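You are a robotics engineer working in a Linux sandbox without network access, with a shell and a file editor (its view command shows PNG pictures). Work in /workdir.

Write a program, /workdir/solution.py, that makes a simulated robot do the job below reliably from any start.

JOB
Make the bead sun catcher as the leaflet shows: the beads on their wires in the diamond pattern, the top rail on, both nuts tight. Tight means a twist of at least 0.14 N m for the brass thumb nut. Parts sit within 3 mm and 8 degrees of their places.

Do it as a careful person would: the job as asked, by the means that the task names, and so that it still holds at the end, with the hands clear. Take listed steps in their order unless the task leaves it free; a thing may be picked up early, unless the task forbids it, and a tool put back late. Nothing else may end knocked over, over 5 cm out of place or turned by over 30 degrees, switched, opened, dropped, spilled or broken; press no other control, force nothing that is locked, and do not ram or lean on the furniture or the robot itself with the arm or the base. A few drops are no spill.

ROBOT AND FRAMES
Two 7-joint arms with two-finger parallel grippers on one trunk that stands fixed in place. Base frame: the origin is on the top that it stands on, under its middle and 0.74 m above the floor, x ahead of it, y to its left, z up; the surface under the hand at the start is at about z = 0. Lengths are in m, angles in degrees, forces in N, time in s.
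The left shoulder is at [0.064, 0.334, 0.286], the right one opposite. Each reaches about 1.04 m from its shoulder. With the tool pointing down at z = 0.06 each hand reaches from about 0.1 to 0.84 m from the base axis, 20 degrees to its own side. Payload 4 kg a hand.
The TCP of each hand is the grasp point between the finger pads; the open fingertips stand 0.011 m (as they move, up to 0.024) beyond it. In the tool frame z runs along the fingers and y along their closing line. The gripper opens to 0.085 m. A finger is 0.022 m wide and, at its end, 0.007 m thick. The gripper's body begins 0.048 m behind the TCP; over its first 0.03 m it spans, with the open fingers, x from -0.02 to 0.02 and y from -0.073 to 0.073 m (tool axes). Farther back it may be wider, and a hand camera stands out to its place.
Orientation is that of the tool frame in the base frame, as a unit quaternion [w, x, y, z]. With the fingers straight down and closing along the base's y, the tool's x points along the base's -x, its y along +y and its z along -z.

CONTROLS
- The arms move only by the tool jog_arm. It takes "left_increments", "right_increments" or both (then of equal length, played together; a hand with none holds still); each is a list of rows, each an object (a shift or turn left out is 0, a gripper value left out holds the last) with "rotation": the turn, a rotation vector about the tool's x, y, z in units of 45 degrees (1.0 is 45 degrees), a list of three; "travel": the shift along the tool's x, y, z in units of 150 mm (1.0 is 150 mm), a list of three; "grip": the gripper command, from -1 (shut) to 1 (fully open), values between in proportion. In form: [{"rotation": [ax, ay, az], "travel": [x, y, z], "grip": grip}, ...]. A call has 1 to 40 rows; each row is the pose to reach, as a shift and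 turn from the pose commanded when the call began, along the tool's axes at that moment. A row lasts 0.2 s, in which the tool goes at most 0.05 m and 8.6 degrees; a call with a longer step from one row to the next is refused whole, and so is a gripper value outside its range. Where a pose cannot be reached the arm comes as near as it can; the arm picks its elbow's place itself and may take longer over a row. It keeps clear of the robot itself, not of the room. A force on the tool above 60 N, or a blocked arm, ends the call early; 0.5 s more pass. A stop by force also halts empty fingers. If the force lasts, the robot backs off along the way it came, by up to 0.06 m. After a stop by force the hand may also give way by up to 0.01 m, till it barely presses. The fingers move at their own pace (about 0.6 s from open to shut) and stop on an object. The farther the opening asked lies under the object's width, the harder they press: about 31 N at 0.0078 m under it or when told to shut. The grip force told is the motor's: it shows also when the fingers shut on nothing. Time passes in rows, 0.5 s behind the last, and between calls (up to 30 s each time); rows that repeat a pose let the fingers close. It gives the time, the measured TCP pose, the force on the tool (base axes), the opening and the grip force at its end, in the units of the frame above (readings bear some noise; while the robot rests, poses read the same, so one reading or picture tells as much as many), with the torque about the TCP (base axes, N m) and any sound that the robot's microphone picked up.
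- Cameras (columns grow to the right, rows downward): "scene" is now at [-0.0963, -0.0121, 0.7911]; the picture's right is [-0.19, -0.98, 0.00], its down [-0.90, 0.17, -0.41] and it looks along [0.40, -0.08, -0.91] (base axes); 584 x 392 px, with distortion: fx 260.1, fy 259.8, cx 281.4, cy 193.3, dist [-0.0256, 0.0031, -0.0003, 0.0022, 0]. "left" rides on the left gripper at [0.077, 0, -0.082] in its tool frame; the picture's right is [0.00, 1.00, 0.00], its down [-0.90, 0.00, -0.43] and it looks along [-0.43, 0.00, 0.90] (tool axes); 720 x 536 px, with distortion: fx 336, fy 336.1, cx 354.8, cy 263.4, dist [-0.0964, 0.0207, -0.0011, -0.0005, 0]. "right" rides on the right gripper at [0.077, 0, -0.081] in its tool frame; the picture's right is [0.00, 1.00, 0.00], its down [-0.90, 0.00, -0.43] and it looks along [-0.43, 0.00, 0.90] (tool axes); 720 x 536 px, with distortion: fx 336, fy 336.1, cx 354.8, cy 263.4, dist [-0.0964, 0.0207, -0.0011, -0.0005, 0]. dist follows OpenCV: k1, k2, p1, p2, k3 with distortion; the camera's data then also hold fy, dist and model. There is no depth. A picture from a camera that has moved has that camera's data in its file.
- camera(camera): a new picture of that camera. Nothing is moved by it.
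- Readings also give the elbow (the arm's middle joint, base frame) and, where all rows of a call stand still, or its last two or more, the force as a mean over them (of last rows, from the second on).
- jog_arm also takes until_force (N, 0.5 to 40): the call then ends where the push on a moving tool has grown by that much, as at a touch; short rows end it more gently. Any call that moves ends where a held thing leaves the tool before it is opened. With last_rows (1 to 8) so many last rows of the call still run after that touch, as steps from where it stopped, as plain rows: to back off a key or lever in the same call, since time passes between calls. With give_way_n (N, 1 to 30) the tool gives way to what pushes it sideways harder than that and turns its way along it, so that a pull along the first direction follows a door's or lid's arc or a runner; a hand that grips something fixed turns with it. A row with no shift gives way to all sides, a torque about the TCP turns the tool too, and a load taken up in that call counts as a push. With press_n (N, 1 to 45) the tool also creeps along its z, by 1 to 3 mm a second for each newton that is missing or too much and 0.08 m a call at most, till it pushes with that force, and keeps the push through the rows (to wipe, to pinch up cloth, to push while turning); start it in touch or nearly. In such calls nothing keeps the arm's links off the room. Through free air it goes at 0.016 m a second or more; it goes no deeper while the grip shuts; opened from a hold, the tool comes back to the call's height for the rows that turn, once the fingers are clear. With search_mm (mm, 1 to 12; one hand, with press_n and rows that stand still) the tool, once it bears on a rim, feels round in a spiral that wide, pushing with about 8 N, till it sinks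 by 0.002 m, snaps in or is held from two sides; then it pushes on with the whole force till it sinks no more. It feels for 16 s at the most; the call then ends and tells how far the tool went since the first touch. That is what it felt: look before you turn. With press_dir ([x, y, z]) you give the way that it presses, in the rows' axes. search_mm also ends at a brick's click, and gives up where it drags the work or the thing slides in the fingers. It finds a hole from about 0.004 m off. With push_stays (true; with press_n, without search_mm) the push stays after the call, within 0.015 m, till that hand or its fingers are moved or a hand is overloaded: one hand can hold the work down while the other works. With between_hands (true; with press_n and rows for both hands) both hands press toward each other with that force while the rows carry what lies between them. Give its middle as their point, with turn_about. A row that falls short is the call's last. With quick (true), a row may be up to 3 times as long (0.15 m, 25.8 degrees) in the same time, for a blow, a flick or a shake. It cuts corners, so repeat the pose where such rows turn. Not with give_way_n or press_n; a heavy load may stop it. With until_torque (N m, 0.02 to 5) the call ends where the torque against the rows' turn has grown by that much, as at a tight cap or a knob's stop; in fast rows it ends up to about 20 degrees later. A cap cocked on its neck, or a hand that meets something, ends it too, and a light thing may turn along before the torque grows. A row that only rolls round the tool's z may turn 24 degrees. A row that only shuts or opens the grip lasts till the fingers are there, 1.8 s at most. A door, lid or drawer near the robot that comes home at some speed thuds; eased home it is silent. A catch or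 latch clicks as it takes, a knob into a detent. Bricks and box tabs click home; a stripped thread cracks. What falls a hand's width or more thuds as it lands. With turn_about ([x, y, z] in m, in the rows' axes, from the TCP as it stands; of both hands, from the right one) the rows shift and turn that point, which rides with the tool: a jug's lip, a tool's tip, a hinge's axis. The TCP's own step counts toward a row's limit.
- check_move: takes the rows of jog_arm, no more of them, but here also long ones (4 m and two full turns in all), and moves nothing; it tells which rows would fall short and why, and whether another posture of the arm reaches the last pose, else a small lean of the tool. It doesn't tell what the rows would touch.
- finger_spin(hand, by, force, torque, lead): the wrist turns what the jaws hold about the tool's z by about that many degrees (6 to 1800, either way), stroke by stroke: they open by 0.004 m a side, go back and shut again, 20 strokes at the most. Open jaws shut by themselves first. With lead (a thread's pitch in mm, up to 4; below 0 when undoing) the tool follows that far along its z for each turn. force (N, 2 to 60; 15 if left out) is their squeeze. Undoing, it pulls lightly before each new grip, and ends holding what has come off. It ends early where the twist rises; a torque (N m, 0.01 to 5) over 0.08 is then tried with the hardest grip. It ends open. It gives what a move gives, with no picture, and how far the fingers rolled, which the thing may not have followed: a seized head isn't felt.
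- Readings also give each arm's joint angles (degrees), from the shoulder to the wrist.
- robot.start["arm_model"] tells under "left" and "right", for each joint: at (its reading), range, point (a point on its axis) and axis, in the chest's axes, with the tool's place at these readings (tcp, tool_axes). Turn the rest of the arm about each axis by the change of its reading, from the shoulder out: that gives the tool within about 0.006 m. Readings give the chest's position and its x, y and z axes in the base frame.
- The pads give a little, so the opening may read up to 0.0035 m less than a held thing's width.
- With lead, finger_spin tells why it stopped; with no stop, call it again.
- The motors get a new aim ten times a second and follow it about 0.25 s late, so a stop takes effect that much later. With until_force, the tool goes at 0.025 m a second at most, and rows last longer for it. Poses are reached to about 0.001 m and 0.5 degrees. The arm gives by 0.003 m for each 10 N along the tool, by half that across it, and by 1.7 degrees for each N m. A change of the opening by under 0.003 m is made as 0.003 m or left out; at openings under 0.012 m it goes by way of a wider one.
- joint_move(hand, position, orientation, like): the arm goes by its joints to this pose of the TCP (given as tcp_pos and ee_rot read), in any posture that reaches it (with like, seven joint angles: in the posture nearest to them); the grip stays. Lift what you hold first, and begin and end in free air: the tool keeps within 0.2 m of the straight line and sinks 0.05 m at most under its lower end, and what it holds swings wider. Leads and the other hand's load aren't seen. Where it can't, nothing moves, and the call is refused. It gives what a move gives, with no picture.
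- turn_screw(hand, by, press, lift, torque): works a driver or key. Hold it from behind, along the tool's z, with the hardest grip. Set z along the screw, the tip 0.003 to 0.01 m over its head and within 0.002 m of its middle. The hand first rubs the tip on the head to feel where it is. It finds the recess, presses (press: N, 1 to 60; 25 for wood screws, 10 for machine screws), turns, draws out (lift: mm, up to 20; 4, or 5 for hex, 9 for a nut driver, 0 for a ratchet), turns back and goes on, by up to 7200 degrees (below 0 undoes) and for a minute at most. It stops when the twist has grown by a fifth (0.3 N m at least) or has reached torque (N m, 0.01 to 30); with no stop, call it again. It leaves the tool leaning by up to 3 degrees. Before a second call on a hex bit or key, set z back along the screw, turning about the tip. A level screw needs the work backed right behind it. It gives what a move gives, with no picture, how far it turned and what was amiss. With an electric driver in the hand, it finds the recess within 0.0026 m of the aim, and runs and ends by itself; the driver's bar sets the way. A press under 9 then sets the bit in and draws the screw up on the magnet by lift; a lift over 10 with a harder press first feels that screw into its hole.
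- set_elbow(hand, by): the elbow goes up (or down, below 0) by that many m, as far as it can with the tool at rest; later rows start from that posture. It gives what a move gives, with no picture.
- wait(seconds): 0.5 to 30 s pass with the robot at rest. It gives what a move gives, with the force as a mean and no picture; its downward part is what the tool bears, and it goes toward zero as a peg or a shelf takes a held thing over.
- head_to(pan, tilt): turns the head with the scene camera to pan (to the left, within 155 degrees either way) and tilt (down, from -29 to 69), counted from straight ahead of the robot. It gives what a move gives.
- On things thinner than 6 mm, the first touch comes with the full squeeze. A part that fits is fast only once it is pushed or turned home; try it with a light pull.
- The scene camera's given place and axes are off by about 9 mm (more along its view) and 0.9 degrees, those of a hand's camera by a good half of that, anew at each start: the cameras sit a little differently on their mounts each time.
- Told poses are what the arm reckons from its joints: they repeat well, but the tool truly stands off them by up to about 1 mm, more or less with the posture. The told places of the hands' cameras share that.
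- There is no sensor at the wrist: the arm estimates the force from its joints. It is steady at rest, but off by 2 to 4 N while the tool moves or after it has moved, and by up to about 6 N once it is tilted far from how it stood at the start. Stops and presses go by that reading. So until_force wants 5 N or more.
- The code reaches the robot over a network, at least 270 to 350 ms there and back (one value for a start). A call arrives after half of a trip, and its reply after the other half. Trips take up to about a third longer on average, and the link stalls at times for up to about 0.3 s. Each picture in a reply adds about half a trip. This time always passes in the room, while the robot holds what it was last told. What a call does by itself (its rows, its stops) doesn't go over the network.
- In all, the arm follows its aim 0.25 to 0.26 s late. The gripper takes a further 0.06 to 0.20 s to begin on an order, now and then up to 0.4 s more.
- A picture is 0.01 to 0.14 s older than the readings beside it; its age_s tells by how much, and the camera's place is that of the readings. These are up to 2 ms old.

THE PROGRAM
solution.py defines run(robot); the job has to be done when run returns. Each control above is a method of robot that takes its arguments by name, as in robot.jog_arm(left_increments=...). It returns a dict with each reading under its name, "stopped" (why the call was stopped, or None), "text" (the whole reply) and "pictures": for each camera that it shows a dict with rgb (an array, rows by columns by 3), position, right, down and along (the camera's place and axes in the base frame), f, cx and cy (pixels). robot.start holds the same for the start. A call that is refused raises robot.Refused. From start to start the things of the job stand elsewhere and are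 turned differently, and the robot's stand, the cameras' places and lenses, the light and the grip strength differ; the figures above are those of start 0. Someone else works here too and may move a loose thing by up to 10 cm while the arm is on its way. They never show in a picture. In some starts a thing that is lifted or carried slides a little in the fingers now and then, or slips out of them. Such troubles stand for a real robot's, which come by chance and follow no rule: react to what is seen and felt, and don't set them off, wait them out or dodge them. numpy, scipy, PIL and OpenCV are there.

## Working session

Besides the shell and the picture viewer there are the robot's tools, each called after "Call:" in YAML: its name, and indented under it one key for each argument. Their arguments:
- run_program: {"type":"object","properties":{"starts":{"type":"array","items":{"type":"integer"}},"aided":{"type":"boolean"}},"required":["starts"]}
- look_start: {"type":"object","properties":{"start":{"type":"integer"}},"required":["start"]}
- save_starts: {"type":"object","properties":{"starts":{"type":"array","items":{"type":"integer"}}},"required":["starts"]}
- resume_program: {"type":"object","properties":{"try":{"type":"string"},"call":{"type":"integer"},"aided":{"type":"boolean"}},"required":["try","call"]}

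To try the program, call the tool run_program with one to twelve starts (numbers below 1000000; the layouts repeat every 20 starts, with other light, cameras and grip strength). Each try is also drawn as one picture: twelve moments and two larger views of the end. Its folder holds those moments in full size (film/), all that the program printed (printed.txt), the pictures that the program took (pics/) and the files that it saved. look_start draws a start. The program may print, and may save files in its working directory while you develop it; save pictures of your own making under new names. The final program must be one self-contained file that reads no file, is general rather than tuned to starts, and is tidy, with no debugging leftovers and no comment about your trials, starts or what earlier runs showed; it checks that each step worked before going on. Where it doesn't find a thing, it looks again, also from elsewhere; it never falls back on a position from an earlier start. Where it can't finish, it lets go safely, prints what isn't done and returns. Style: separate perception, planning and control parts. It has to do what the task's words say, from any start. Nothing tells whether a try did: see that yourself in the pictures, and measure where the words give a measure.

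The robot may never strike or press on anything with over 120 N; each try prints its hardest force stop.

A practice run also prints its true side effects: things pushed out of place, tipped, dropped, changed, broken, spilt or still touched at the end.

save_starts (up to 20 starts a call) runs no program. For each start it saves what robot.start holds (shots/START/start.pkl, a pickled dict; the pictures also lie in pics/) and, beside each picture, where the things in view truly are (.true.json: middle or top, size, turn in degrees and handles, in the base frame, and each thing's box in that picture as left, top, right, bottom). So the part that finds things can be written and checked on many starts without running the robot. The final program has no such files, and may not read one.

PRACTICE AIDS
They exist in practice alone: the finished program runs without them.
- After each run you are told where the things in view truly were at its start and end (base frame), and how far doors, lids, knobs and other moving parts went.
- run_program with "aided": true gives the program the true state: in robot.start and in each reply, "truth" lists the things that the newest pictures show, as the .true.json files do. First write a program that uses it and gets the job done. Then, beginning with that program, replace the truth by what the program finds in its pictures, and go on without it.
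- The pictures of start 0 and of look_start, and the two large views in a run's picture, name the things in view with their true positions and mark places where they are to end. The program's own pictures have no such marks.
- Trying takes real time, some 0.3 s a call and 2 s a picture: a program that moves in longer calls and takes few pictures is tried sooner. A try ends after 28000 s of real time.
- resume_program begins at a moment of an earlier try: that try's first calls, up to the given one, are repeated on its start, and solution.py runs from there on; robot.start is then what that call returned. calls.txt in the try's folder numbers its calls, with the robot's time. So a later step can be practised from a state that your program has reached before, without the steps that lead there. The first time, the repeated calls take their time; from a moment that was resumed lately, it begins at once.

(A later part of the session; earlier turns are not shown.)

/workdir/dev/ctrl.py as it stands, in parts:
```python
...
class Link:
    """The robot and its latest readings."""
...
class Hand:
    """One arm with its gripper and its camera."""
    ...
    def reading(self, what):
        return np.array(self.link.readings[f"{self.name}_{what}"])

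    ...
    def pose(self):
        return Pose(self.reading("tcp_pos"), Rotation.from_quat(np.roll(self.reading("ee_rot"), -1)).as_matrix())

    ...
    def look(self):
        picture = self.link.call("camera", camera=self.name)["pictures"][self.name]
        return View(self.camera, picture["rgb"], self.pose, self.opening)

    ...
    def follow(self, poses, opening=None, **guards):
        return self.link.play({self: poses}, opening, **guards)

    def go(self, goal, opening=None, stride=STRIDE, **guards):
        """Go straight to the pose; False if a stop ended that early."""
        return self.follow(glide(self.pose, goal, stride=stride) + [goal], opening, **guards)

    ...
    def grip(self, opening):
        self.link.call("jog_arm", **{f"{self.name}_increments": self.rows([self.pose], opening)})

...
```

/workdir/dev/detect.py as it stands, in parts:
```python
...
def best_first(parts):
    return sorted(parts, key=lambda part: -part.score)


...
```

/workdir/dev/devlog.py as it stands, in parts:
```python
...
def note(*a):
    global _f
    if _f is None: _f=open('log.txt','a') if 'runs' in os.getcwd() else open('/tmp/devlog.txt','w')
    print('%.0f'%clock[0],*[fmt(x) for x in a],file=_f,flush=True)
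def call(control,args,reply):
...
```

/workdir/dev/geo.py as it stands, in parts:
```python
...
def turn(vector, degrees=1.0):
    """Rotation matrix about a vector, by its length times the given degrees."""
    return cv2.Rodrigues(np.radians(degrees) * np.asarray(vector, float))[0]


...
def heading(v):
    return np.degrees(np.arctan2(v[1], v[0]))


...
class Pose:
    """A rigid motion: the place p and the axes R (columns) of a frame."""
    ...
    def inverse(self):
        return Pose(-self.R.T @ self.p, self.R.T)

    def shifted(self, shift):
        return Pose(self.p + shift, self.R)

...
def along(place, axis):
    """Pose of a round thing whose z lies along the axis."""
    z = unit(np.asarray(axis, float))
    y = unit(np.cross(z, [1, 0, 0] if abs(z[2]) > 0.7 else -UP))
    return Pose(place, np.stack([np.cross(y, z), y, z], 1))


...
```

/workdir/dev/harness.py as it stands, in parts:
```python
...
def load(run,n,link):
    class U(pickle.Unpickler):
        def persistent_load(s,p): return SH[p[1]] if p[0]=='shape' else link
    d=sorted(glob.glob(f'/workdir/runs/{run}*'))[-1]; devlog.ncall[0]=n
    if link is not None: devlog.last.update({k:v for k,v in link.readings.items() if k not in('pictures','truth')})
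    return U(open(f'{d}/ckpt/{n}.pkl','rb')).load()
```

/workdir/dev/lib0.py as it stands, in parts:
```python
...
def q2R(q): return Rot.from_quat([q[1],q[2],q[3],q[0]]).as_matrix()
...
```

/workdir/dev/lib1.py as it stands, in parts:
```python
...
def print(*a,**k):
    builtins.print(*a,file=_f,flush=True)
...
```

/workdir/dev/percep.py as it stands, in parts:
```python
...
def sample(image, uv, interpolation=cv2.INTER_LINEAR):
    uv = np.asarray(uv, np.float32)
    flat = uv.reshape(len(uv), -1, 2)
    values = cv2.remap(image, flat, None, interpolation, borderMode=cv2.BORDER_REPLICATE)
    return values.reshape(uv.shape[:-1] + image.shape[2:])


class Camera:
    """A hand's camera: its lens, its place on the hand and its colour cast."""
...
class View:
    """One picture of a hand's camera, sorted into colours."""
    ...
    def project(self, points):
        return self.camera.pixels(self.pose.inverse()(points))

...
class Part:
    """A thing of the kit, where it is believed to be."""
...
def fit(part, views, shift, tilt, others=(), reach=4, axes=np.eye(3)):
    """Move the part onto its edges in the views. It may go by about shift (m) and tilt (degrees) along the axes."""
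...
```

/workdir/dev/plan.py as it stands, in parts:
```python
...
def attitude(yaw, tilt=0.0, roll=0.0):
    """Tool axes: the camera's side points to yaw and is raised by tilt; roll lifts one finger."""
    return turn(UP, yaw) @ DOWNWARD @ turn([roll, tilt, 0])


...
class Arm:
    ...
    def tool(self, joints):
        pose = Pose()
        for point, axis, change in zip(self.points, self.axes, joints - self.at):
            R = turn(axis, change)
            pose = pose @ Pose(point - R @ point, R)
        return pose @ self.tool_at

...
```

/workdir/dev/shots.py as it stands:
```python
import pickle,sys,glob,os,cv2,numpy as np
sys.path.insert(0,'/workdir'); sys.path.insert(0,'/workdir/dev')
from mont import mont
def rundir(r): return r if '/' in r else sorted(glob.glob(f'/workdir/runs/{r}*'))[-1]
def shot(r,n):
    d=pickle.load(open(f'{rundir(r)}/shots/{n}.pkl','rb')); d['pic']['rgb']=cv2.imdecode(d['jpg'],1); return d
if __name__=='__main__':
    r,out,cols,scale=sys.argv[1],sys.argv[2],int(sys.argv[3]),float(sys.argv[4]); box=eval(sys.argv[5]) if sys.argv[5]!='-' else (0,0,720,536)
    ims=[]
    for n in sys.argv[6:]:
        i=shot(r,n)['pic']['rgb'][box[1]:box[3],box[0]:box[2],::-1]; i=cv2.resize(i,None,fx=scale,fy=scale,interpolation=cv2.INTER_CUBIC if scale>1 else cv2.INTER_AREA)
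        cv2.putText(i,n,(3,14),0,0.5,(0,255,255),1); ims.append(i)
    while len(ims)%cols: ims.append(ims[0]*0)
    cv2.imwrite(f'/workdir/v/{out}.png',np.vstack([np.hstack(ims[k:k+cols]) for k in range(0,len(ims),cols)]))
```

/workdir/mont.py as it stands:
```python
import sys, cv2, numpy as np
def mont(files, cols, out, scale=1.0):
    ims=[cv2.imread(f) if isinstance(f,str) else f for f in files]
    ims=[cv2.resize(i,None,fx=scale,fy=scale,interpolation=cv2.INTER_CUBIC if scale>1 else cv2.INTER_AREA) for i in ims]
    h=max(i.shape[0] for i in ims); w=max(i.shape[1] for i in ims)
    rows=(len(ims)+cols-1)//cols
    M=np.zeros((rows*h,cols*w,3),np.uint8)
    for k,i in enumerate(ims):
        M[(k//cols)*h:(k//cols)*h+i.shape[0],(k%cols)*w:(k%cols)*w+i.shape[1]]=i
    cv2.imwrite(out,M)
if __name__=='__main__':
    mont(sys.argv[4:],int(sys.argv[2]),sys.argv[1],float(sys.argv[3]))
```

Call:
resume_program:
  try: "009_start14"
  call: 179
  aided: true

```text
start 14: the program ran to its end; ended at 808 s after 30 calls; force stops 0; side effects: none; picture: runs/010_start14/film.png
truly, at the start (base frame, m): sun catcher base middle [0.35, 0.007, 0.068], turned -90.0 degrees; blue resin bead middle [0.241, -0.198, 0.021], turned -80.0 degrees; white resin bead middle [0.208, 0.166, 0.021], turned -145.0 degrees; red resin bead middle [0.287, -0.217, 0.021], turned -90.0 degrees; white resin bead middle [0.213, 0.331, 0.012], turned 0.0 degrees; blue resin bead middle [0.332, 0.242, 0.021], turned -25.0 degrees; white resin bead middle [0.141, -0.181, 0.011], turned 59.0 degrees; red resin bead middle [0.454, 0.362, 0.011], turned -80.0 degrees; yellow resin bead middle [0.458, -0.271, 0.021], turned -180.0 degrees; red resin bead middle [0.282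, 0.221, 0.021], turned -173.0 degrees; white resin bead middle [0.452, 0.02, 0.021], turned -107.0 degrees; blue resin bead middle [0.332, 0.199, 0.021], turned -160.0 degrees; white resin bead middle [0.241, -0.264, 0.021], turned 12.0 degrees; red resin bead middle [0.445, 0.205, 0.021], turned -1.0 degrees; white resin bead middle [0.287, -0.273, 0.021], turned -90.0 degrees; blue resin bead middle [0.482, 0.249, 0.011], turned 99.0 degrees
truly, at the end (base frame, m): sun catcher base middle [0.352, 0.008, 0.068], turned -91.0 degrees; blue resin bead middle [0.241, -0.198, 0.021], turned -80.0 degrees; white resin bead middle [0.351, -0.05, 0.067], turned -159.0 degrees; red resin bead middle [0.287, -0.217, 0.021], turned -90.0 degrees; white resin bead middle [0.213, 0.331, 0.012], turned 0.0 degrees; blue resin bead middle [0.35, -0.051, 0.045], turned -30.0 degrees; white resin bead middle [0.141, -0.181, 0.011], turned 59.0 degrees; red resin bead middle [0.454, 0.362, 0.011], turned -80.0 degrees; yellow resin bead middle [0.458, -0.271, 0.021], turned -180.0 degrees; red resin bead middle [0.282, 0.221, 0.021], turned -173.0 degrees; white resin bead middle [0.351, -0.022, 0.045], turned -123.0 degrees; blue resin bead middle [0.332, 0.199, 0.021], turned -160.0 degrees; white resin bead middle [0.241, -0.264, 0.021], turned 12.0 degrees; red resin bead middle [0.445, 0.205, 0.021], turned -1.0 degrees; white resin bead middle [0.287, -0.273, 0.021], turned -90.0 degrees; blue resin bead middle [0.482, 0.249, 0.011], turned 99.0 degrees
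['stopped', 'text', 'clock', 'left_tcp_pos', 'left_ee_rot', 'left_wrist_force', 'left_torque', 'left_opening', 'left_gripper_force', 'left_joint angles', 'left_elbow', 'right_tcp_pos', 'right_ee_rot', 'right_wrist_force', 'right_torque', 'right_opening', 'right_gripper_force', 'right_joint angles', 'right_elbow', 'chest position', 'chest axes', 'head pan, tilt', 'taken', 'truth', 'pictures', 'arm_model']
```

```bash
cd /workdir; cat runs/010_start14/log.txt | grep -v "jog_arm r 3" | cut -c1-260; grep "jog_arm r 3" runs/010_start14/log.txt | sed -n '1,2p;5p' | cut -c1-300
```

```text
707   #1 wait l 0 {'seconds': 0.5} [0.3384 0.4601 0.2606] J (-13 2 12 112 0 64 71) F (0 -1 0) op 0.0328 0  
707   #1 wait r 0 {'seconds': 0.5} [0.3537 0.1051 0.1486] J (82 42 46 85 -32 64 -175) F (0 1 0) op 0.0339 0  
708   #2 jog_arm r 2  [0.3530 0.1048 0.1428] J (83 43 48 86 -34 64 -174) F (-1 1 -1) op 0.0339 0  
768   #3 finger_spin r 0 {'by': 900, 'lead': 1.25, 'torque': 0.06} [0.3531 0.1052 0.1427] J (56 37 0 84 0 57 -32) F (0 0 0) op 0.0328 0 the twist at the wrist rose to the torque asked for fingers rolled: 541.0 | strokes: 6 | stopped: the twist at the wrist ros
768   #4 camera right rt 754
768 open yaw 22.4 T [-0.0900 -0.1600 0.1300] [-0.4000 0.1000 -0.2000] [0.3531 0.1052 0.1427]
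772   #5 jog_arm r 9  [0.3534 0.1053 0.1430] J (46 38 -15 84 10 58 18) F (0 1 -1) op 0.0328 0  
772 back yaw 82.5 T [-0.1900 -0.0500 -0.0700] [-0.4000 0.8000 -0.8000] [0.3534 0.1053 0.1430]
773   #6 jog_arm r 1  [0.3531 0.1056 0.1431] J (46 38 -15 84 10 58 17) F (-1 1 0) op 0.0220 19  
773 grip yaw 82.3 T [-0.1300 -0.1000 -0.1100] [-0.9000 0.9000 -0.4000] [0.3531 0.1056 0.1431]
775 turn yaw 78.4 T [-0.0100 -0.1400 0.0800] [-3.8 -2.6 11.2] [0.3533 0.1062 0.1409]
776 turn yaw 74.4 T [-0.1300 -0.1300 0.1200] [-2.5 -1.5 9.1] [0.3536 0.1064 0.1402]
778 turn yaw 70.2 T [-0.1100 -0.1300 0.1600] [-3.5 -2.3 12.2] [0.3536 0.1064 0.1388]
779 turn yaw 66.2 T [-0.2000 -0.0200 0.1300] [-2.8 -1.5 11.2] [0.3539 0.1067 0.1380]
781 turn yaw 62.3 T [-0.2900 0.0500 0.2600] [-2.4 -1.5 12.7] [0.3540 0.1068 0.1378]
782 turn yaw 58.4 T [-0.2400 -0.3400 0.2300] [-3.3 -1.6 10.4] [0.3542 0.1068 0.1378]
784 turn yaw 54.3 T [-0.1300 -0.2100 0.3300] [-3.3 -2.3 13.0] [0.3544 0.1069 0.1378]
784   #14 camera right rt 791
786 undo yaw 56.9 T [-0.2900 -0.2100 0.1400] [-3.1 -2.3 13.8] [0.3544 0.1070 0.1377]
788 undo yaw 60.0 T [-0.2800 -0.2900 0.1600] [-3.4 -1.0 12.3] [0.3544 0.1071 0.1377]
789 undo yaw 62.9 T [-0.3000 -0.3100 0.0600] [-3.8 -1.0 10.7] [0.3543 0.1071 0.1377]
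790 undo yaw 65.9 T [-0.0600 -0.1600 -0.0400] [-4.0 -1.9 11.0] [0.3542 0.1071 0.1378]
792 undo yaw 69.1 T [-0.1400 -0.3500 -0.0400] [-3.0 -3.1 11.6] [0.3542 0.1072 0.1378]
794 undo yaw 71.9 T [-0.2400 -0.1300 0.0100] [-3.8 -2.6 13.6] [0.3541 0.1072 0.1378]
795 undo yaw 74.8 T [0.0500 0.0100 -0.0600] [-1.5 -1.4 11.5] [0.3541 0.1072 0.1378]
796 undo yaw 78.1 T [-0.0200 -0.1200 0.0300] [-3.3 -1.3 12.6] [0.3539 0.1074 0.1376]
798 undo yaw 81.1 T [-0.3000 -0.1000 0.1500] [-2.5 0.7000 12.1] [0.3539 0.1074 0.1376]
800 undo yaw 83.8 T [0.0000 -0.1700 -0.0200] [-3.6 -2.0 12.4] [0.3539 0.1074 0.1376]
801 undo yaw 87.1 T [0.1200 0.0200 0.1300] [-3.5 -1.2 10.9] [0.3537 0.1074 0.1376]
802 undo yaw 90.2 T [0.0000 0.0600 0.2100] [-1.6 -0.7000 11.4] [0.3537 0.1074 0.1376]
804 undo yaw 92.8 T [-0.0400 0.1000 0.0400] [-2.7 -1.0 12.8] [0.3536 0.1075 0.1376]
806 undo yaw 95.8 T [-0.1400 0.0600 -0.1000] [-2.4 0.0000 11.9] [0.3536 0.1075 0.1376]
807   #29 jog_arm r 1  [0.3536 0.1074 0.1374] J (44 39 -19 84 14 57 28) F (-1 -1 -1) op 0.0345 0  
807 open yaw 95.8 T [0.0800 -0.1600 0.0300] [-0.7000 -0.7000 -1.3] [0.3536 0.1074 0.1374]
807   #30 camera right rt 871
775   #7 jog_arm r 3 {'press_n': 12} [0.3533 0.1062 0.1409] J (47 38 -14 84 10 57 14) F (-4 -3 11) op 0.0220 20  
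776   #8 jog_arm r 3 {'press_n': 12} [0.3536 0.1064 0.1402] J (48 38 -13 85 9 56 10) F (-2 -2 9) op 0.0220 20  
781   #11 jog_arm r 3 {'press_n': 12} [0.3540 0.1068 0.1378] J (50 38 -9 84 7 56 0) F (-2 -2 13) op 0.0215 20  
```

```bash
cd /workdir; cat > solution.py <<'EOF'
import sys; sys.path.insert(0,'/workdir/dev')
from job import *
import pickle
def run(robot):
    link=Link(robot); link.readings=pickle.load(open('/workdir/shots/14/start.pkl','rb'))
    h=Hand(link,'right'); r=link.call('wait',seconds=2); note(r['text'].replace('\n',' | '), r.get('taken'))
    h.go(h.pose.shifted(-0.005*UP))
    link.call('finger_spin',hand='right',by=900,lead=1.25,torque=0.06); h.look()
    def T(tag,n=10):
        t=np.array([robot.wait(seconds=0.5)['right_torque'] for k in range(n)])
        note('T',tag,'yaw',heading(h.pose.R[:,0]),'mean',t.mean(0),'sd',t.std(0),h.reading('wrist_force'),h.pose.p)
    T('open')
    h.go(h.pose@Pose(R=turn(UP,-100)),0.034); T('back')
    h.go(h.pose@Pose(R=turn(UP,10)),0.034); T('fwd')
    h.grip(0); T('grip'); h.look()
    for k in (5,5,10,10,15,15,30):
        h.go(h.pose@Pose(R=turn(UP,k))); T('turn'); h.look()
    for k in (5,5,10,10,15,15):
        h.go(h.pose@Pose(R=turn(UP,-k))); T('undo'); h.look()
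    h.grip(0.034); T('open'); h.look()
EOF
```

```text
(no output)
```

Call:
resume_program:
  try: "009_start14"
  call: 179

```text
start 14: the program ran to its end; ended at 1062 s after 216 calls; force stops 0; side effects: none; picture: runs/011_start14/film.png
truly, at the start (base frame, m): sun catcher base middle [0.35, 0.007, 0.068], turned -90.0 degrees; blue resin bead middle [0.241, -0.198, 0.021], turned -80.0 degrees; white resin bead middle [0.208, 0.166, 0.021], turned -145.0 degrees; red resin bead middle [0.287, -0.217, 0.021], turned -90.0 degrees; white resin bead middle [0.213, 0.331, 0.012], turned 0.0 degrees; blue resin bead middle [0.332, 0.242, 0.021], turned -25.0 degrees; white resin bead middle [0.141, -0.181, 0.011], turned 59.0 degrees; red resin bead middle [0.454, 0.362, 0.011], turned -80.0 degrees; yellow resin bead middle [0.458, -0.271, 0.021], turned -180.0 degrees; red resin bead middle [0.282, 0.221, 0.021], turned -173.0 degrees; white resin bead middle [0.452, 0.02, 0.021], turned -107.0 degrees; blue resin bead middle [0.332, 0.199, 0.021], turned -160.0 degrees; white resin bead middle [0.241, -0.264, 0.021], turned 12.0 degrees; red resin bead middle [0.445, 0.205, 0.021], turned -1.0 degrees; white resin bead middle [0.287, -0.273, 0.021], turned -90.0 degrees; blue resin bead middle [0.482, 0.249, 0.011], turned 99.0 degrees
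truly, at the end (base frame, m): sun catcher base middle [0.35, 0.007, 0.068], turned -91.0 degrees; blue resin bead middle [0.241, -0.198, 0.021], turned -80.0 degrees; white resin bead middle [0.35, -0.051, 0.067], turned -160.0 degrees; red resin bead middle [0.287, -0.217, 0.021], turned -90.0 degrees; white resin bead middle [0.213, 0.331, 0.012], turned 0.0 degrees; white resin bead middle [0.141, -0.181, 0.011], turned 59.0 degrees; red resin bead middle [0.454, 0.362, 0.011], turned -80.0 degrees; yellow resin bead middle [0.458, -0.271, 0.021], turned -180.0 degrees; red resin bead middle [0.282, 0.221, 0.021], turned -173.0 degrees; white resin bead middle [0.349, -0.023, 0.045], turned -123.0 degrees; blue resin bead middle [0.332, 0.199, 0.021], turned -160.0 degrees; white resin bead middle [0.241, -0.264, 0.021], turned 12.0 degrees; red resin bead middle [0.445, 0.205, 0.021], turned -1.0 degrees; white resin bead middle [0.287, -0.273, 0.021], turned -90.0 degrees; blue resin bead middle [0.482, 0.249, 0.011], turned 99.0 degrees; pale top rail middle [0.351, 0.006, 0.108], turned 89.0 degrees
```

```bash
cd /workdir; head -3 runs/011_start14/log.txt | tail -1 | cut -c1-1500; grep -E " T |spin" runs/011_start14/log.txt | cut -c1-220; ls runs/011_start14/shots | sort -n | tr '\n' ' '
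```

```text
708 clock: 708.2 | left_tcp_pos: [0.3384, 0.46, 0.2607] | left_ee_rot: [-0.001, 0.924, -0.381, 0.003] | left_wrist_force: [0.3, -1.1, 0.2] | left_mean force: [0.26, -0.86, 0.18] | left_torque: [0.24, -0.07, 0.23] | left_opening: 0.0328 | left_gripper_force: 0.1 | left_joint angles: [-13.6, 2.8, 12.5, 112.9, -0.9, 64.1, 71.3] | left_elbow: [0.0799, 0.34, 0.7061] | right_tcp_pos: [0.3535, 0.1051, 0.1485] | right_ee_rot: [0.007, -0.291, 0.957, 0.003] | right_wrist_force: [-0.1, 0.5, -0.3] | right_mean force: [-0.18, 0.54, -0.35] | right_torque: [-0.13, -0.06, 0.06] | right_opening: 0.0339 | right_gripper_force: 0.0 | right_joint angles: [82.4, 42.9, 46.5, 85.8, -32.9, 64.8, -175.9] | right_elbow: [0.106, -0.044, 0.5909] | chest position: [0.0002, 0.0001, 0.2857] | chest axes: [[1.0, 0.0, 0.0], [0.0, 1.0, 0.0], [0.0, 0.0, 1.0]] | head pan, tilt: [12.1, 62.2] None
770   #3 finger_spin r 0 {'by': 900, 'lead': 1.25, 'torque': 0.06} [0.3526 0.1051 0.1415] J (56 37 0 85 0 56 -35) F (0 -2 0) op 0.0336 0 the twist at the wrist rose to the torque asked for fingers rolled: 553.0 | strokes
770 T open yaw 20.0 mean [0.0970 0.1040 0.0290] sd [0.0064 0.0080 0.0054] [0.2000 -2.0 0.3000] [0.3526 0.1051 0.1415]
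789 T back yaw 120.0 mean [0.1010 -0.2920 0.1000] sd [0.0070 0.0060 0.0045] [-0.9000 -1.3 -0.8000] [0.3527 0.1050 0.1416]
804 T fwd yaw 110.0 mean [-0.0570 -0.1020 -0.0190] sd [0.0078 0.0075 0.0030] [-0.2000 0.5000 -1.6] [0.3529 0.1049 0.1421]
820 T grip yaw 110.0 mean [0.0070 -0.1520 -0.0370] sd [0.0090 0.0060 0.0090] [-0.6000 0.0000 -1.5] [0.3528 0.1048 0.1419]
836 T turn yaw 105.3 mean [-0.0750 -0.3870 0.0070] sd [0.0081 0.0078 0.0110] [-1.1 0.2000 -1.1] [0.3528 0.1048 0.1419]
852 T turn yaw 100.2 mean [0.1880 -0.2340 0.0370] sd [0.0087 0.0049 0.0090] [-1.3 -2.1 -0.1000] [0.3528 0.1049 0.1419]
868 T turn yaw 90.2 mean [-0.2640 -0.2390 0.0190] sd [0.0143 0.0207 0.0145] [-1.1 0.4000 -1.9] [0.3528 0.1047 0.1416]
884 T turn yaw 80.1 mean [-0.1890 -0.0900 0.0460] sd [0.0070 0.0100 0.0185] [-0.5000 0.5000 -0.3000] [0.3529 0.1047 0.1409]
901 T turn yaw 65.3 mean [-0.0630 -0.0540 0.1100] sd [0.0253 0.0191 0.0148] [-0.1000 -1.4 -1.6] [0.3528 0.1045 0.1410]
917 T turn yaw 50.2 mean [0.0480 -0.2890 0.0770] sd [0.0649 0.0130 0.0417] [-0.1000 -1.1 -2.4] [0.3531 0.1049 0.1416]
934 T turn yaw 20.2 mean [-0.0090 -0.2390 0.0150] sd [0.1000 0.0197 0.0269] [-1.2 -1.2 0.0000] [0.3528 0.1049 0.1414]
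950 T undo yaw 25.0 mean [0.0290 -0.4200 0.0160] sd [0.0849 0.0184 0.0358] [-1.6 0.2000 -0.4000] [0.3528 0.1052 0.1418]
966 T undo yaw 29.8 mean [0.1690 -0.3460 0.0080] sd [0.0789 0.0120 0.0409] [-2.1 -1.5 -0.9000] [0.3531 0.1054 0.1418]
982 T undo yaw 39.8 mean [0.0200 -0.3340 -0.0510] sd [0.0126 0.0111 0.0070] [-1.7 0.8000 0.8000] [0.3529 0.1058 0.1414]
998 T undo yaw 49.9 mean [-0.0870 -0.1960 0.0360] sd [0.0110 0.0066 0.0092] [-1.0 -1.0 -0.8000] [0.3525 0.1056 0.1416]
1014 T undo yaw 65.1 mean [-0.0460 -0.2880 0.0400] sd [0.0136 0.0189 0.0063] [-1.6 -0.4000 -0.9000] [0.3531 0.1057 0.1419]
1031 T undo yaw 80.3 mean [0.2580 -0.1290 0.0990] sd [0.0098 0.0083 0.0094] [-0.9000 -0.5000 -0.1000] [0.3531 0.1055 0.1417]
1047 T open yaw 80.2 mean [0.1670 -0.0800 0.1520] sd [0.0078 0.0063 0.0040] [-1.2 -1.6 -0.3000] [0.3529 0.1054 0.1414]
4.pkl 8.pkl 10.pkl 12.pkl 14.pkl 16.pkl 18.pkl 20.pkl 22.pkl 24.pkl 26.pkl 28.pkl 30.pkl 32.pkl 34.pkl 36.pkl 
```

```bash
cd /workdir; python dev/shots.py 011 a 5 2 '(300,310,430,420)' 4 8 10 12 14 16 18 20 22 24 26 28 30 32 34
```

```text
(no output)
```

View /workdir/v/a.png

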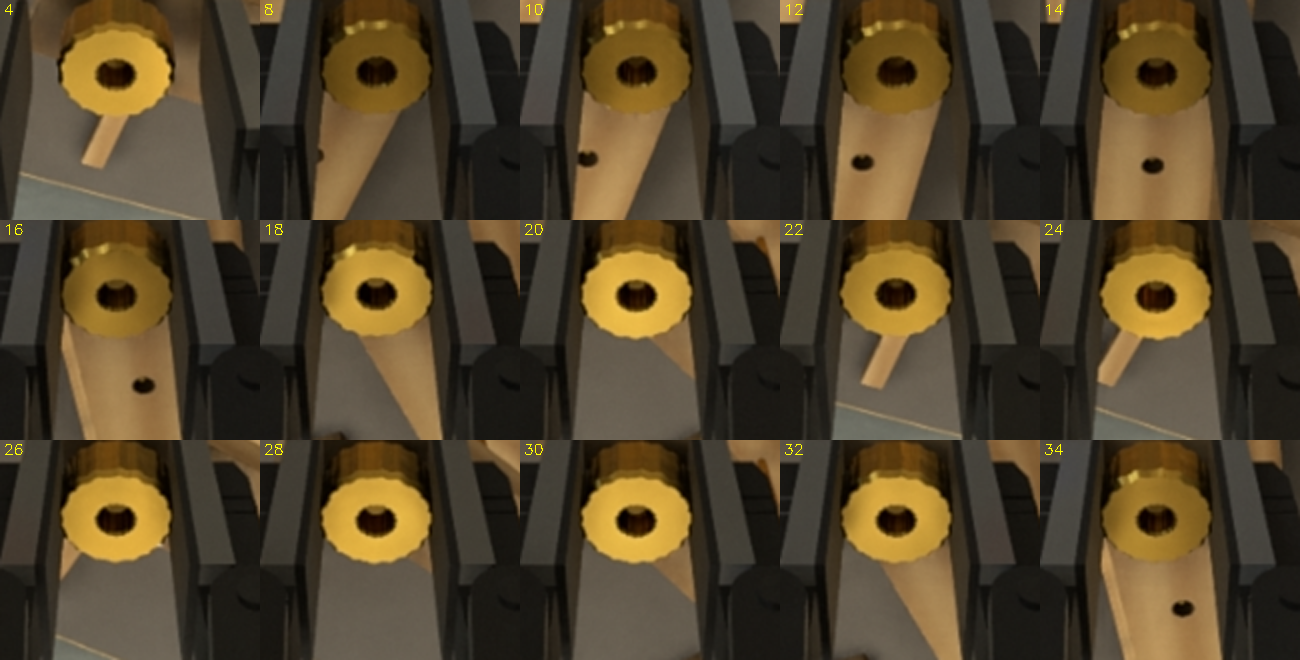

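```bash
cd /workdir; cat > dev/phase.py <<'EOF'
from data import *
from world import *
from shots import shot
def view_of(r,n,cams={},mount=None):
    d=shot(r,n); h=d['cam']; S=d['read']
    if (r,h) not in cams: cams[r,h]=Camera(d['pic'])
    if mount: cams[r,h].mount=mount
    v=View(cams[r,h],d['pic']['rgb'],Pose(S[h+'_tcp_pos'],q2R(S[h+'_ee_rot'])),S[h+'_opening']); v.rgb=d['pic']['rgb']; return v
def phase(v,nut,N=None):
    a=np.arange(360); out=[]
    for rad in (0.0102,0.0106,0.011):
        pts=nut.pose.p+np.c_[rad*np.cos(np.radians(a)),rad*np.sin(np.radians(a)),np.full(360,0.0078)]
        out.append(sample(v.features,v.project(pts))[:,2])
    s=np.mean(out,0); s-=cv2.GaussianBlur(np.r_[s,s,s][None],(0,0),12)[0,360:720]
    w=np.cos(np.radians(a-heading(v.tool.R[:,0])))<-0.2
    F=np.fft.rfft(s*w); return F
if __name__=='__main__':
    r=sys.argv[1]; nut=None
    for n in sys.argv[2:]:
        v=view_of(r,n)
        g=[fit(Part(NUT,'gold',along(v.tool([x,y,0.02]),UP)),[v],(0.01,0.01,0.005),(0.5,0.5,0.01),reach=14) for x in(-0.006,0,0.006) for y in (-0.005,0,0.005)]
        nut=fit(best_first(g)[0],[v],(0.01,0.01,0.005),(0.5,0.5,0.01)); F=phase(v,nut); N=10+np.abs(F[10:30]).argmax()
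        print(n,'yaw %.1f'%heading(v.tool.R[:,0]),'score %.2f'%nut.score,(v.tool.inverse()(nut.pose.p)*1000).round(1),N,[ '%d: %.1f (%.1f)'%(k,(-np.degrees(np.angle(F[k]))/k)%(360/k),abs(F[k])) for k in(16,18,20)])
EOF
cd dev; python phase.py 011 4 8 10 12 14 16 18 20 22 24 26 28 30 32 34 36; python phase.py 009 149 151 153 155 177 179 181 183
```

```text
4 yaw 20.0 score 0.48 [-3.7  1.1 24.2] 17 ['16: 0.4 (1.9)', '18: 2.7 (3.1)', '20: 0.1 (0.5)']
8 yaw 110.0 score 0.50 [-1.5  1.2 22.5] 19 ['16: 20.9 (1.2)', '18: 19.5 (2.6)', '20: 10.0 (1.4)']
10 yaw 105.3 score 0.50 [-1.6  1.1 22.7] 19 ['16: 18.4 (1.6)', '18: 16.5 (2.1)', '20: 7.1 (1.7)']
12 yaw 100.2 score 0.50 [-1.8  1.2 22.8] 19 ['16: 16.3 (0.8)', '18: 13.0 (1.4)', '20: 2.8 (1.5)']
14 yaw 90.2 score 0.51 [-2.   1.2 22.5] 18 ['16: 16.2 (0.3)', '18: 7.8 (2.0)', '20: 14.4 (1.6)']
16 yaw 80.1 score 0.46 [-2.   1.4 22. ] 19 ['16: 9.7 (1.0)', '18: 6.6 (2.1)', '20: 13.4 (1.2)']
18 yaw 65.3 score 0.46 [-2.4  1.3 22.9] 14 ['16: 9.4 (0.6)', '18: 6.8 (1.2)', '20: 13.1 (1.7)']
20 yaw 50.2 score 0.45 [-4.8  1.2 24.9] 15 ['16: 4.8 (2.1)', '18: 6.2 (2.0)', '20: 13.5 (1.5)']
22 yaw 20.2 score 0.48 [-2.   1.3 22.5] 18 ['16: 3.4 (1.2)', '18: 5.9 (3.0)', '20: 8.4 (1.6)']
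24 yaw 25.0 score 0.47 [-2.3  1.4 22.1] 17 ['16: 4.1 (2.1)', '18: 5.9 (2.7)', '20: 8.6 (1.1)']
26 yaw 29.8 score 0.47 [-3.   1.3 22. ] 18 ['16: 5.2 (2.3)', '18: 6.0 (2.6)', '20: 10.1 (1.4)']
28 yaw 39.8 score 0.44 [-4.   1.3 22.7] 16 ['16: 14.1 (2.6)', '18: 12.8 (2.5)', '20: 17.9 (1.4)']
30 yaw 49.9 score 0.48 [-3.4  1.3 22.2] 16 ['16: 3.0 (2.5)', '18: 2.6 (2.0)', '20: 9.6 (1.4)']
32 yaw 65.1 score 0.51 [-3.3  1.3 22.2] 18 ['16: 17.8 (1.6)', '18: 17.0 (2.2)', '20: 6.2 (0.9)']
34 yaw 80.3 score 0.52 [-3.4  1.3 22.4] 15 ['16: 11.1 (1.4)', '18: 13.2 (1.6)', '20: 5.1 (1.3)']
36 yaw 80.2 score 0.51 [-3.5  1.  22.7] 18 ['16: 14.1 (1.1)', '18: 15.6 (2.1)', '20: 7.4 (0.8)']
149 yaw 100.4 score 0.54 [ 0.4  4.7 17.8] 18 ['16: 10.2 (1.1)', '18: 6.8 (2.8)', '20: 14.1 (1.8)']
151 yaw 99.7 score 0.51 [ 0.3  4.7 18.9] 18 ['16: 15.5 (0.2)', '18: 11.7 (3.2)', '20: 2.6 (1.4)']
153 yaw -157.6 score 0.49 [ 0.1  4.8 19.2] 18 ['16: 8.0 (0.1)', '18: 6.3 (3.0)', '20: 7.9 (1.2)']
155 yaw -91.3 score 0.49 [-0.2  4.7 18.5] 18 ['16: 4.7 (0.4)', '18: 4.6 (2.1)', '20: 13.2 (0.7)']
177 yaw -145.6 score 0.59 [-2.9  0.9 27.9] 18 ['16: 5.7 (1.2)', '18: 6.8 (3.4)', '20: 12.4 (1.1)']
179 yaw -146.2 score 0.56 [-2.8  1.1 29.4] 18 ['16: 7.5 (1.1)', '18: 10.4 (3.5)', '20: 14.5 (1.0)']
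181 yaw 64.0 score 0.54 [-1.5  1.2 30.7] 14 ['16: 8.6 (0.8)', '18: 6.0 (1.9)', '20: 12.0 (0.7)']
183 yaw 18.3 score 0.54 [-2.2  1.2 31.6] 18 ['16: 2.3 (0.3)', '18: 2.4 (2.6)', '20: 9.5 (0.7)']
```

```bash
cd /workdir; cat > solution.py <<'EOF'
import sys; sys.path.insert(0,'/workdir/dev')
from job import *
import pickle
def run(robot):
    link=Link(robot); link.readings=pickle.load(open('/workdir/shots/14/start.pkl','rb'))
    h=Hand(link,'right'); r=link.call('wait',seconds=0.5)
    h.go(h.pose.shifted(-0.005*UP))
    link.call('finger_spin',hand='right',by=900,lead=1.25,torque=0.06)
    p=h.pose.p*[1,1,0]+[0,0,0.1405]; S=Pose(p,attitude(140))
    def sweep(tag,T):
        path=[S@Pose(R=turn(UP,a)) for a in np.arange(2,62,2)]
        ok=h.follow(path,until_torque=T); note('T',tag,T,'stopped' if not ok else '-','turned',140-heading(h.pose.R[:,0]),h.reading('torque')[2])
    for T in (0.06,0.1,0.14,0.18,0.22,0.26,0.3,0.36):
        h.go(S,0.034)
        if T<0.2: sweep('air',T); h.go(S)
        h.grip(0); sweep('nut',T); h.grip(0.034); h.look()
    for T in (0.2,0.26,0.35):
        h.go(S,0.034); link.call('finger_spin',hand='right',by=120,torque=T); h.look()
EOF
```

```text
(no output)
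```

Call:
resume_program:
  try: "009_start14"
  call: 179

```text
start 14: the program ran to its end; ended at 907 s after 60 calls; force stops 0; side effects: none; picture: runs/012_start14/film.png
truly, at the start (base frame, m): sun catcher base middle [0.35, 0.007, 0.068], turned -90.0 degrees; blue resin bead middle [0.241, -0.198, 0.021], turned -80.0 degrees; white resin bead middle [0.208, 0.166, 0.021], turned -145.0 degrees; red resin bead middle [0.287, -0.217, 0.021], turned -90.0 degrees; white resin bead middle [0.213, 0.331, 0.012], turned 0.0 degrees; blue resin bead middle [0.332, 0.242, 0.021], turned -25.0 degrees; white resin bead middle [0.141, -0.181, 0.011], turned 59.0 degrees; red resin bead middle [0.454, 0.362, 0.011], turned -80.0 degrees; yellow resin bead middle [0.458, -0.271, 0.021], turned -180.0 degrees; red resin bead middle [0.282, 0.221, 0.021], turned -173.0 degrees; white resin bead middle [0.452, 0.02, 0.021], turned -107.0 degrees; blue resin bead middle [0.332, 0.199, 0.021], turned -160.0 degrees; white resin bead middle [0.241, -0.264, 0.021], turned 12.0 degrees; red resin bead middle [0.445, 0.205, 0.021], turned -1.0 degrees; white resin bead middle [0.287, -0.273, 0.021], turned -90.0 degrees; blue resin bead middle [0.482, 0.249, 0.011], turned 99.0 degrees
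truly, at the end (base frame, m): sun catcher base middle [0.35, 0.007, 0.068], turned -91.0 degrees; blue resin bead middle [0.241, -0.198, 0.021], turned -80.0 degrees; white resin bead middle [0.35, -0.05, 0.067], turned -160.0 degrees; red resin bead middle [0.287, -0.217, 0.021], turned -90.0 degrees; white resin bead middle [0.213, 0.331, 0.012], turned 0.0 degrees; blue resin bead middle [0.349, -0.051, 0.045], turned -31.0 degrees; white resin bead middle [0.141, -0.181, 0.011], turned 59.0 degrees; red resin bead middle [0.454, 0.362, 0.011], turned -80.0 degrees; yellow resin bead middle [0.458, -0.271, 0.021], turned -180.0 degrees; red resin bead middle [0.282, 0.221, 0.021], turned -173.0 degrees; white resin bead middle [0.349, -0.022, 0.045], turned -123.0 degrees; blue resin bead middle [0.332, 0.199, 0.021], turned -160.0 degrees; white resin bead middle [0.241, -0.264, 0.021], turned 12.0 degrees; red resin bead middle [0.445, 0.205, 0.021], turned -1.0 degrees; white resin bead middle [0.287, -0.273, 0.021], turned -90.0 degrees; blue resin bead middle [0.482, 0.249, 0.011], turned 99.0 degrees
```

```bash
cd /workdir; grep -E " T |spin" runs/012_start14/log.txt | cut -c1-320; grep until_torque runs/012_start14/log.txt | head -3 | cut -c1-300; cd dev; python phase.py 012 $(ls ../runs/012_start14/shots | sort -n | sed 's/.pkl//') | cut -d"'" -f1,4
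```

```text
768   #3 finger_spin r 0 {'by': 900, 'lead': 1.25, 'torque': 0.06} [0.3526 0.1051 0.1421] J (56 37 0 85 0 56 -32) F (-1 1 0) op 0.0328 0 the twist at the wrist rose to the torque asked for fingers rolled: 541.0 | strokes: 6 | stopped: the twist at the wrist rose to the torque asked for
774 T air 0.0600 stopped turned 2.6 0.0500
778 T nut 0.0600 stopped turned 1.5 0.0000
784 T air 0.1000 stopped turned 12.1 0.1200
792 T nut 0.1000 stopped turned 24.6 0.0600
798 T air 0.1400 stopped turned 10.6 0.1700
802 T nut 0.1400 stopped turned 0.8573 -0.0200
808 T air 0.1800 stopped turned 13.0 -0.0800
814 T nut 0.1800 stopped turned 9.0 -0.0500
823 T nut 0.2200 stopped turned 13.2 0.0400
833 T nut 0.2600 stopped turned 23.8 0.0800
849 T nut 0.3000 - turned 59.7 0.1300
864 T nut 0.3600 stopped turned 40.5 0.1200
877   #53 finger_spin r 0 {'by': 120, 'torque': 0.2} [0.3521 0.1050 0.1400] J (54 38 -1 84 1 57 -36) F (0 0 -1) op 0.0328 0  fingers rolled: 120.0 | strokes: 2
892   #56 finger_spin r 0 {'by': 120, 'torque': 0.26} [0.3533 0.1062 0.1406] J (54 38 -2 84 1 57 -37) F (-2 -1 -1) op 0.0336 0  fingers rolled: 120.0 | strokes: 2
906   #59 finger_spin r 0 {'by': 120, 'torque': 0.35} [0.3531 0.1052 0.1406] J (54 38 -2 84 1 57 -37) F (-2 1 -1) op 0.0328 0  fingers rolled: 120.0 | strokes: 2
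774   #5 jog_arm r 30 {'until_torque': 0.06} [0.3524 0.1059 0.1403] J (39 41 -29 83 22 60 64) F (0 -1 0) op 0.0328 0 stopped in row 3 (right hand): the torque grew by the amount asked; the commanded pose is now the measured one stopped in row 3 (right hand): the torque grew by the amount asked; the 
778   #8 jog_arm r 30 {'until_torque': 0.06} [0.3526 0.1054 0.1404] J (38 41 -29 83 22 60 65) F (-1 0 0) op 0.0215 20 stopped in row 3 (right hand): the torque grew by the amount asked; the commanded pose is now the measured one stopped in row 3 (right hand): the torque grew by the amount asked; the
784   #12 jog_arm r 30 {'until_torque': 0.1} [0.3529 0.1046 0.1405] J (40 41 -27 83 20 60 56) F (0 0 -1) op 0.0345 0 stopped in row 8 (right hand): the torque grew by the amount asked; the commanded pose is now the measured one stopped in row 8 (right hand): the torque grew by the amount asked; the 
10 yaw 138.5 score 0.57 [-2.4  1.  21.5] 17 ['18: 2.9 (3.7)
17 yaw 115.4 score 0.55 [-2.1  1.1 21.5] 18 ['18: 8.6 (2.4)
24 yaw 139.1 score 0.55 [-2.4  0.9 22.2] 17 ['18: 9.1 (2.6)
31 yaw 131.0 score 0.53 [-2.6  1.  21.6] 17 ['18: 8.4 (3.0)
36 yaw 126.6 score 0.55 [-1.8  1.  21.4] 17 ['18: 8.2 (3.4)
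41 yaw 116.2 score 0.53 [-2.   1.1 21.5] 18 ['18: 6.0 (2.5)
46 yaw 79.7 score 0.52 [-1.4  1.1 21.5] 15 ['18: 4.6 (1.5)
51 yaw 99.7 score 0.51 [-2.1  1.1 21.5] 18 ['18: 2.7 (2.2)
54 yaw 20.0 score 0.50 [-1.5  1.1 21.5] 18 ['18: 1.2 (3.3)
57 yaw 20.3 score 0.48 [-2.5  1.7 21.8] 18 ['18: 0.9 (2.6)
60 yaw 19.8 score 0.51 [-2.4  1.1 21.9] 18 ['18: 0.2 (2.8)
```

```bash
cd /workdir; cat > solution.py <<'EOF'
import sys; sys.path.insert(0,'/workdir/dev')
from job import *
import pickle
def run(robot):
    link=Link(robot); link.readings=pickle.load(open('/workdir/shots/14/start.pkl','rb'))
    h=Hand(link,'right'); r=link.call('wait',seconds=0.5)
    h.go(h.pose.shifted(-0.005*UP))
    link.call('finger_spin',hand='right',by=900,lead=1.25,torque=0.06)
    p=h.pose.p*[1,1,0]+[0,0,0.1405]; S=Pose(p,attitude(140))
    def W(n): return np.array([robot.wait(seconds=0.5)['right_torque'][2] for k in range(n)])
    for grip,ang,step,n in ((0.034,30,3,0),(0.034,30,3,0),(0,10,3,0),(0,10,3,0),(0,10,3,0),(0,15,3,0),(0,20,3,4),(0,30,3,0),(0,30,1,0),(0,30,7,0),(0,45,3,4),(0,45,3,0),(0,60,7,0),(0,60,7,0)):
        h.go(S,0.034); t0=h.reading('torque')[2]
        h.grip(grip); t1=h.reading('torque')[2]
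        h.follow([h.pose@Pose(R=turn(UP,a)) for a in np.linspace(0,ang,int(ang/step)+1)[1:]]); t2=h.reading('torque')[2]; w=W(n)
        h.grip(0.04); t3=h.reading('torque')[2]; w2=W(1)
        note('T',grip,ang,step,'before',t0,'gripped',t1,'turned',t2,w,'open',t3,w2,'DIFF',t2-t3); h.look()
EOF
```

```text
(no output)
```

Call:
resume_program:
  try: "009_start14"
  call: 179

```text
start 14: the program ran to its end; ended at 915 s after 95 calls; force stops 0; side effects: none; picture: runs/013_start14/film.png
truly, at the start (base frame, m): sun catcher base middle [0.35, 0.007, 0.068], turned -90.0 degrees; blue resin bead middle [0.241, -0.198, 0.021], turned -80.0 degrees; white resin bead middle [0.208, 0.166, 0.021], turned -145.0 degrees; red resin bead middle [0.287, -0.217, 0.021], turned -90.0 degrees; white resin bead middle [0.213, 0.331, 0.012], turned 0.0 degrees; blue resin bead middle [0.332, 0.242, 0.021], turned -25.0 degrees; white resin bead middle [0.141, -0.181, 0.011], turned 59.0 degrees; red resin bead middle [0.454, 0.362, 0.011], turned -80.0 degrees; yellow resin bead middle [0.458, -0.271, 0.021], turned -180.0 degrees; red resin bead middle [0.282, 0.221, 0.021], turned -173.0 degrees; white resin bead middle [0.452, 0.02, 0.021], turned -107.0 degrees; blue resin bead middle [0.332, 0.199, 0.021], turned -160.0 degrees; white resin bead middle [0.241, -0.264, 0.021], turned 12.0 degrees; red resin bead middle [0.445, 0.205, 0.021], turned -1.0 degrees; white resin bead middle [0.287, -0.273, 0.021], turned -90.0 degrees; blue resin bead middle [0.482, 0.249, 0.011], turned 99.0 degrees
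truly, at the end (base frame, m): sun catcher base middle [0.35, 0.006, 0.068], turned -91.0 degrees; blue resin bead middle [0.241, -0.198, 0.021], turned -80.0 degrees; white resin bead middle [0.349, -0.051, 0.067], turned -160.0 degrees; red resin bead middle [0.287, -0.217, 0.021], turned -90.0 degrees; white resin bead middle [0.213, 0.331, 0.012], turned 0.0 degrees; white resin bead middle [0.141, -0.181, 0.011], turned 59.0 degrees; red resin bead middle [0.454, 0.362, 0.011], turned -80.0 degrees; yellow resin bead middle [0.458, -0.271, 0.021], turned -180.0 degrees; red resin bead middle [0.282, 0.221, 0.021], turned -173.0 degrees; white resin bead middle [0.349, -0.023, 0.045], turned -123.0 degrees; blue resin bead middle [0.332, 0.199, 0.021], turned -160.0 degrees; white resin bead middle [0.241, -0.264, 0.021], turned 12.0 degrees; red resin bead middle [0.445, 0.205, 0.021], turned -1.0 degrees; white resin bead middle [0.287, -0.273, 0.021], turned -90.0 degrees; blue resin bead middle [0.482, 0.249, 0.011], turned 99.0 degrees; pale top rail middle [0.35, 0.006, 0.108], turned 89.0 degrees
```

```bash
cd /workdir; grep -E " T " runs/013_start14/log.txt | cut -c1-220; cd dev; python phase.py 013 $(ls ../runs/013_start14/shots | sort -n | sed 's/.pkl//') | cut -d"'" -f4 | tr '\n' ' '
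```

```text
777 T 0.0340 30 3 before 0.0000 gripped 0.0000 turned 0.0500 [] open 0.0500 [0.0500] DIFF 0.0000
787 T 0.0340 30 3 before 0.0000 gripped 0.0000 turned 0.0700 [] open 0.0200 [0.0300] DIFF 0.0500
795 T 0 10 3 before 0.0000 gripped -0.0500 turned 0.1100 [] open 0.0600 [0.0700] DIFF 0.0500
803 T 0 10 3 before 0.0300 gripped 0.0200 turned 0.2200 [] open 0.1200 [0.1200] DIFF 0.1000
811 T 0 10 3 before -0.0900 gripped -0.0800 turned 0.1600 [] open 0.0300 [0.0300] DIFF 0.1300
819 T 0 15 3 before -0.0400 gripped -0.0400 turned 0.0900 [] open 0.0700 [0.0700] DIFF 0.0200
833 T 0 20 3 before 0.0900 gripped 0.1500 turned 0.2200 [0.1500 0.1500 0.1500 0.1500] open 0.1200 [0.1300] DIFF 0.1000
843 T 0 30 3 before -0.0200 gripped -0.0800 turned 0.2400 [] open 0.1400 [0.1500] DIFF 0.1000
857 T 0 30 1 before 0.0100 gripped -0.0400 turned 0.1200 [] open -0.0900 [-0.0900] DIFF 0.2100
865 T 0 30 7 before 0.0100 gripped 0.0000 turned 0.2400 [] open 0.1000 [0.1100] DIFF 0.1400
881 T 0 45 3 before -0.0700 gripped -0.1800 turned 0.0800 [0.0500 0.0600 0.0300 0.0500] open 0.0600 [0.0500] DIFF 0.0200
893 T 0 45 3 before 0.0200 gripped 0.0300 turned 0.2100 [] open 0.1800 [0.1800] DIFF 0.0300
902 T 0 60 7 before -0.0400 gripped -0.0200 turned -0.1200 [] open -0.1700 [-0.1700] DIFF 0.0500
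913 T 0 60 7 before 0.0100 gripped 0.0600 turned 0.1500 [] open 0.0500 [0.0400] DIFF 0.1000
18: 4.6 (2.5) 18: 4.6 (2.0) 18: 17.4 (3.0) 18: 14.0 (3.2) 18: 11.9 (3.1) 18: 10.9 (3.3) 18: 10.3 (2.7) 18: 7.7 (2.8) 18: 6.2 (2.5) 18: 5.4 (2.7) 18: 5.1 (2.1) 18: 4.9 (1.7) 18: 3.5 (2.1) 18: 3.1 (1.7) 
```

```bash
cd /workdir; cat > solution.py <<'EOF'
import sys; sys.path.insert(0,'/workdir/dev')
from job import *
import pickle
def run(robot):
    link=Link(robot); link.readings=pickle.load(open('/workdir/shots/14/start.pkl','rb'))
    h=Hand(link,'right'); r=link.call('wait',seconds=0.5)
    h.go(h.pose.shifted(-0.005*UP))
    link.call('finger_spin',hand='right',by=900,lead=1.25,torque=0.03)
    p=h.pose.p*[1,1,0]+[0,0,0.1405]; S=Pose(p,attitude(140))
    h.go(S,0.034); h.look()
    for T in (0.06,0.1,0.14,0.17,0.2,0.23,0.26,0.3,0.4):
        link.call('finger_spin',hand='right',by=360,torque=T,force=60); h.go(S,0.034); h.look()
EOF
```

```text
(no output)
```

Call:
resume_program:
  try: "009_start14"
  call: 179

```text
start 14: the program crashed; ended at 968 s after 28 calls; force stops 0; side effects: none; picture: runs/014_start14/film.png
truly, at the start (base frame, m): sun catcher base middle [0.35, 0.007, 0.068], turned -90.0 degrees; blue resin bead middle [0.241, -0.198, 0.021], turned -80.0 degrees; white resin bead middle [0.208, 0.166, 0.021], turned -145.0 degrees; red resin bead middle [0.287, -0.217, 0.021], turned -90.0 degrees; white resin bead middle [0.213, 0.331, 0.012], turned 0.0 degrees; blue resin bead middle [0.332, 0.242, 0.021], turned -25.0 degrees; white resin bead middle [0.141, -0.181, 0.011], turned 59.0 degrees; red resin bead middle [0.454, 0.362, 0.011], turned -80.0 degrees; yellow resin bead middle [0.458, -0.271, 0.021], turned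 -180.0 degrees; red resin bead middle [0.282, 0.221, 0.021], turned -173.0 degrees; white resin bead middle [0.452, 0.02, 0.021], turned -107.0 degrees; blue resin bead middle [0.332, 0.199, 0.021], turned -160.0 degrees; white resin bead middle [0.241, -0.264, 0.021], turned 12.0 degrees; red resin bead middle [0.445, 0.205, 0.021], turned -1.0 degrees; white resin bead middle [0.287, -0.273, 0.021], turned -90.0 degrees; blue resin bead middle [0.482, 0.249, 0.011], turned 99.0 degrees
truly, at the end (base frame, m): sun catcher base middle [0.353, 0.002, 0.068], turned -95.0 degrees; blue resin bead middle [0.241, -0.198, 0.021], turned -80.0 degrees; white resin bead middle [0.349, -0.055, 0.067], turned -163.0 degrees; red resin bead middle [0.287, -0.217, 0.021], turned -90.0 degrees; white resin bead middle [0.213, 0.331, 0.012], turned 0.0 degrees; blue resin bead middle [0.348, -0.056, 0.045], turned -34.0 degrees; red resin bead middle [0.454, 0.362, 0.011], turned -80.0 degrees; yellow resin bead middle [0.458, -0.271, 0.021], turned -180.0 degrees; red resin bead middle [0.282, 0.221, 0.021], turned -173.0 degrees; white resin bead middle [0.35, -0.027, 0.045], turned -126.0 degrees; blue resin bead middle [0.332, 0.199, 0.021], turned -160.0 degrees; white resin bead middle [0.241, -0.264, 0.021], turned 12.0 degrees; red resin bead middle [0.445, 0.205, 0.021], turned -1.0 degrees; white resin bead middle [0.287, -0.273, 0.021], turned -90.0 degrees; blue resin bead middle [0.482, 0.249, 0.011], turned 99.0 degrees; pale top rail middle [0.353, 0.002, 0.108], turned 86.0 degrees
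Traceback (most recent call last):
  File "solution.py", line 12, in run
    link.call('finger_spin',hand='right',by=360,torque=T,force=60); h.go(S,0.034); h.look()
                                                                    ~~~~^^^^^^^^^
  File "/workdir/dev/ctrl.py", line 87, in go
    return self.follow(glide(self.pose, goal, stride=stride) + [goal], opening, **guards)
           ~~~~~~~~~~~^^^^^^^^^^^^^^^^^^^^^^^^^^^^^^^^^^^^^^^^^^^^^^^^^^^^^^^^^^^^^^^^^^^
  File "/workdir/dev/ctrl.py", line 83, in follow
    return self.link.play({self: poses}, opening, **guards)
           ~~~~~~~~~~~~~~^^^^^^^^^^^^^^^^^^^^^^^^^^^^^^^^^^
  File "/workdir/dev/ctrl.py", line 28, in play
    if self.call("jog_arm", **rows, **guards)["stopped"]:
       ~~~~~~~~~^^^^^^^^^^^^^^^^^^^^^^^^^^^^^
  File "/workdir/dev/ctrl.py", line 16, in call
    reply = getattr(self.robot, control)(**arguments)
Refused: row 1 steps farther than a row can; nothing moved
```

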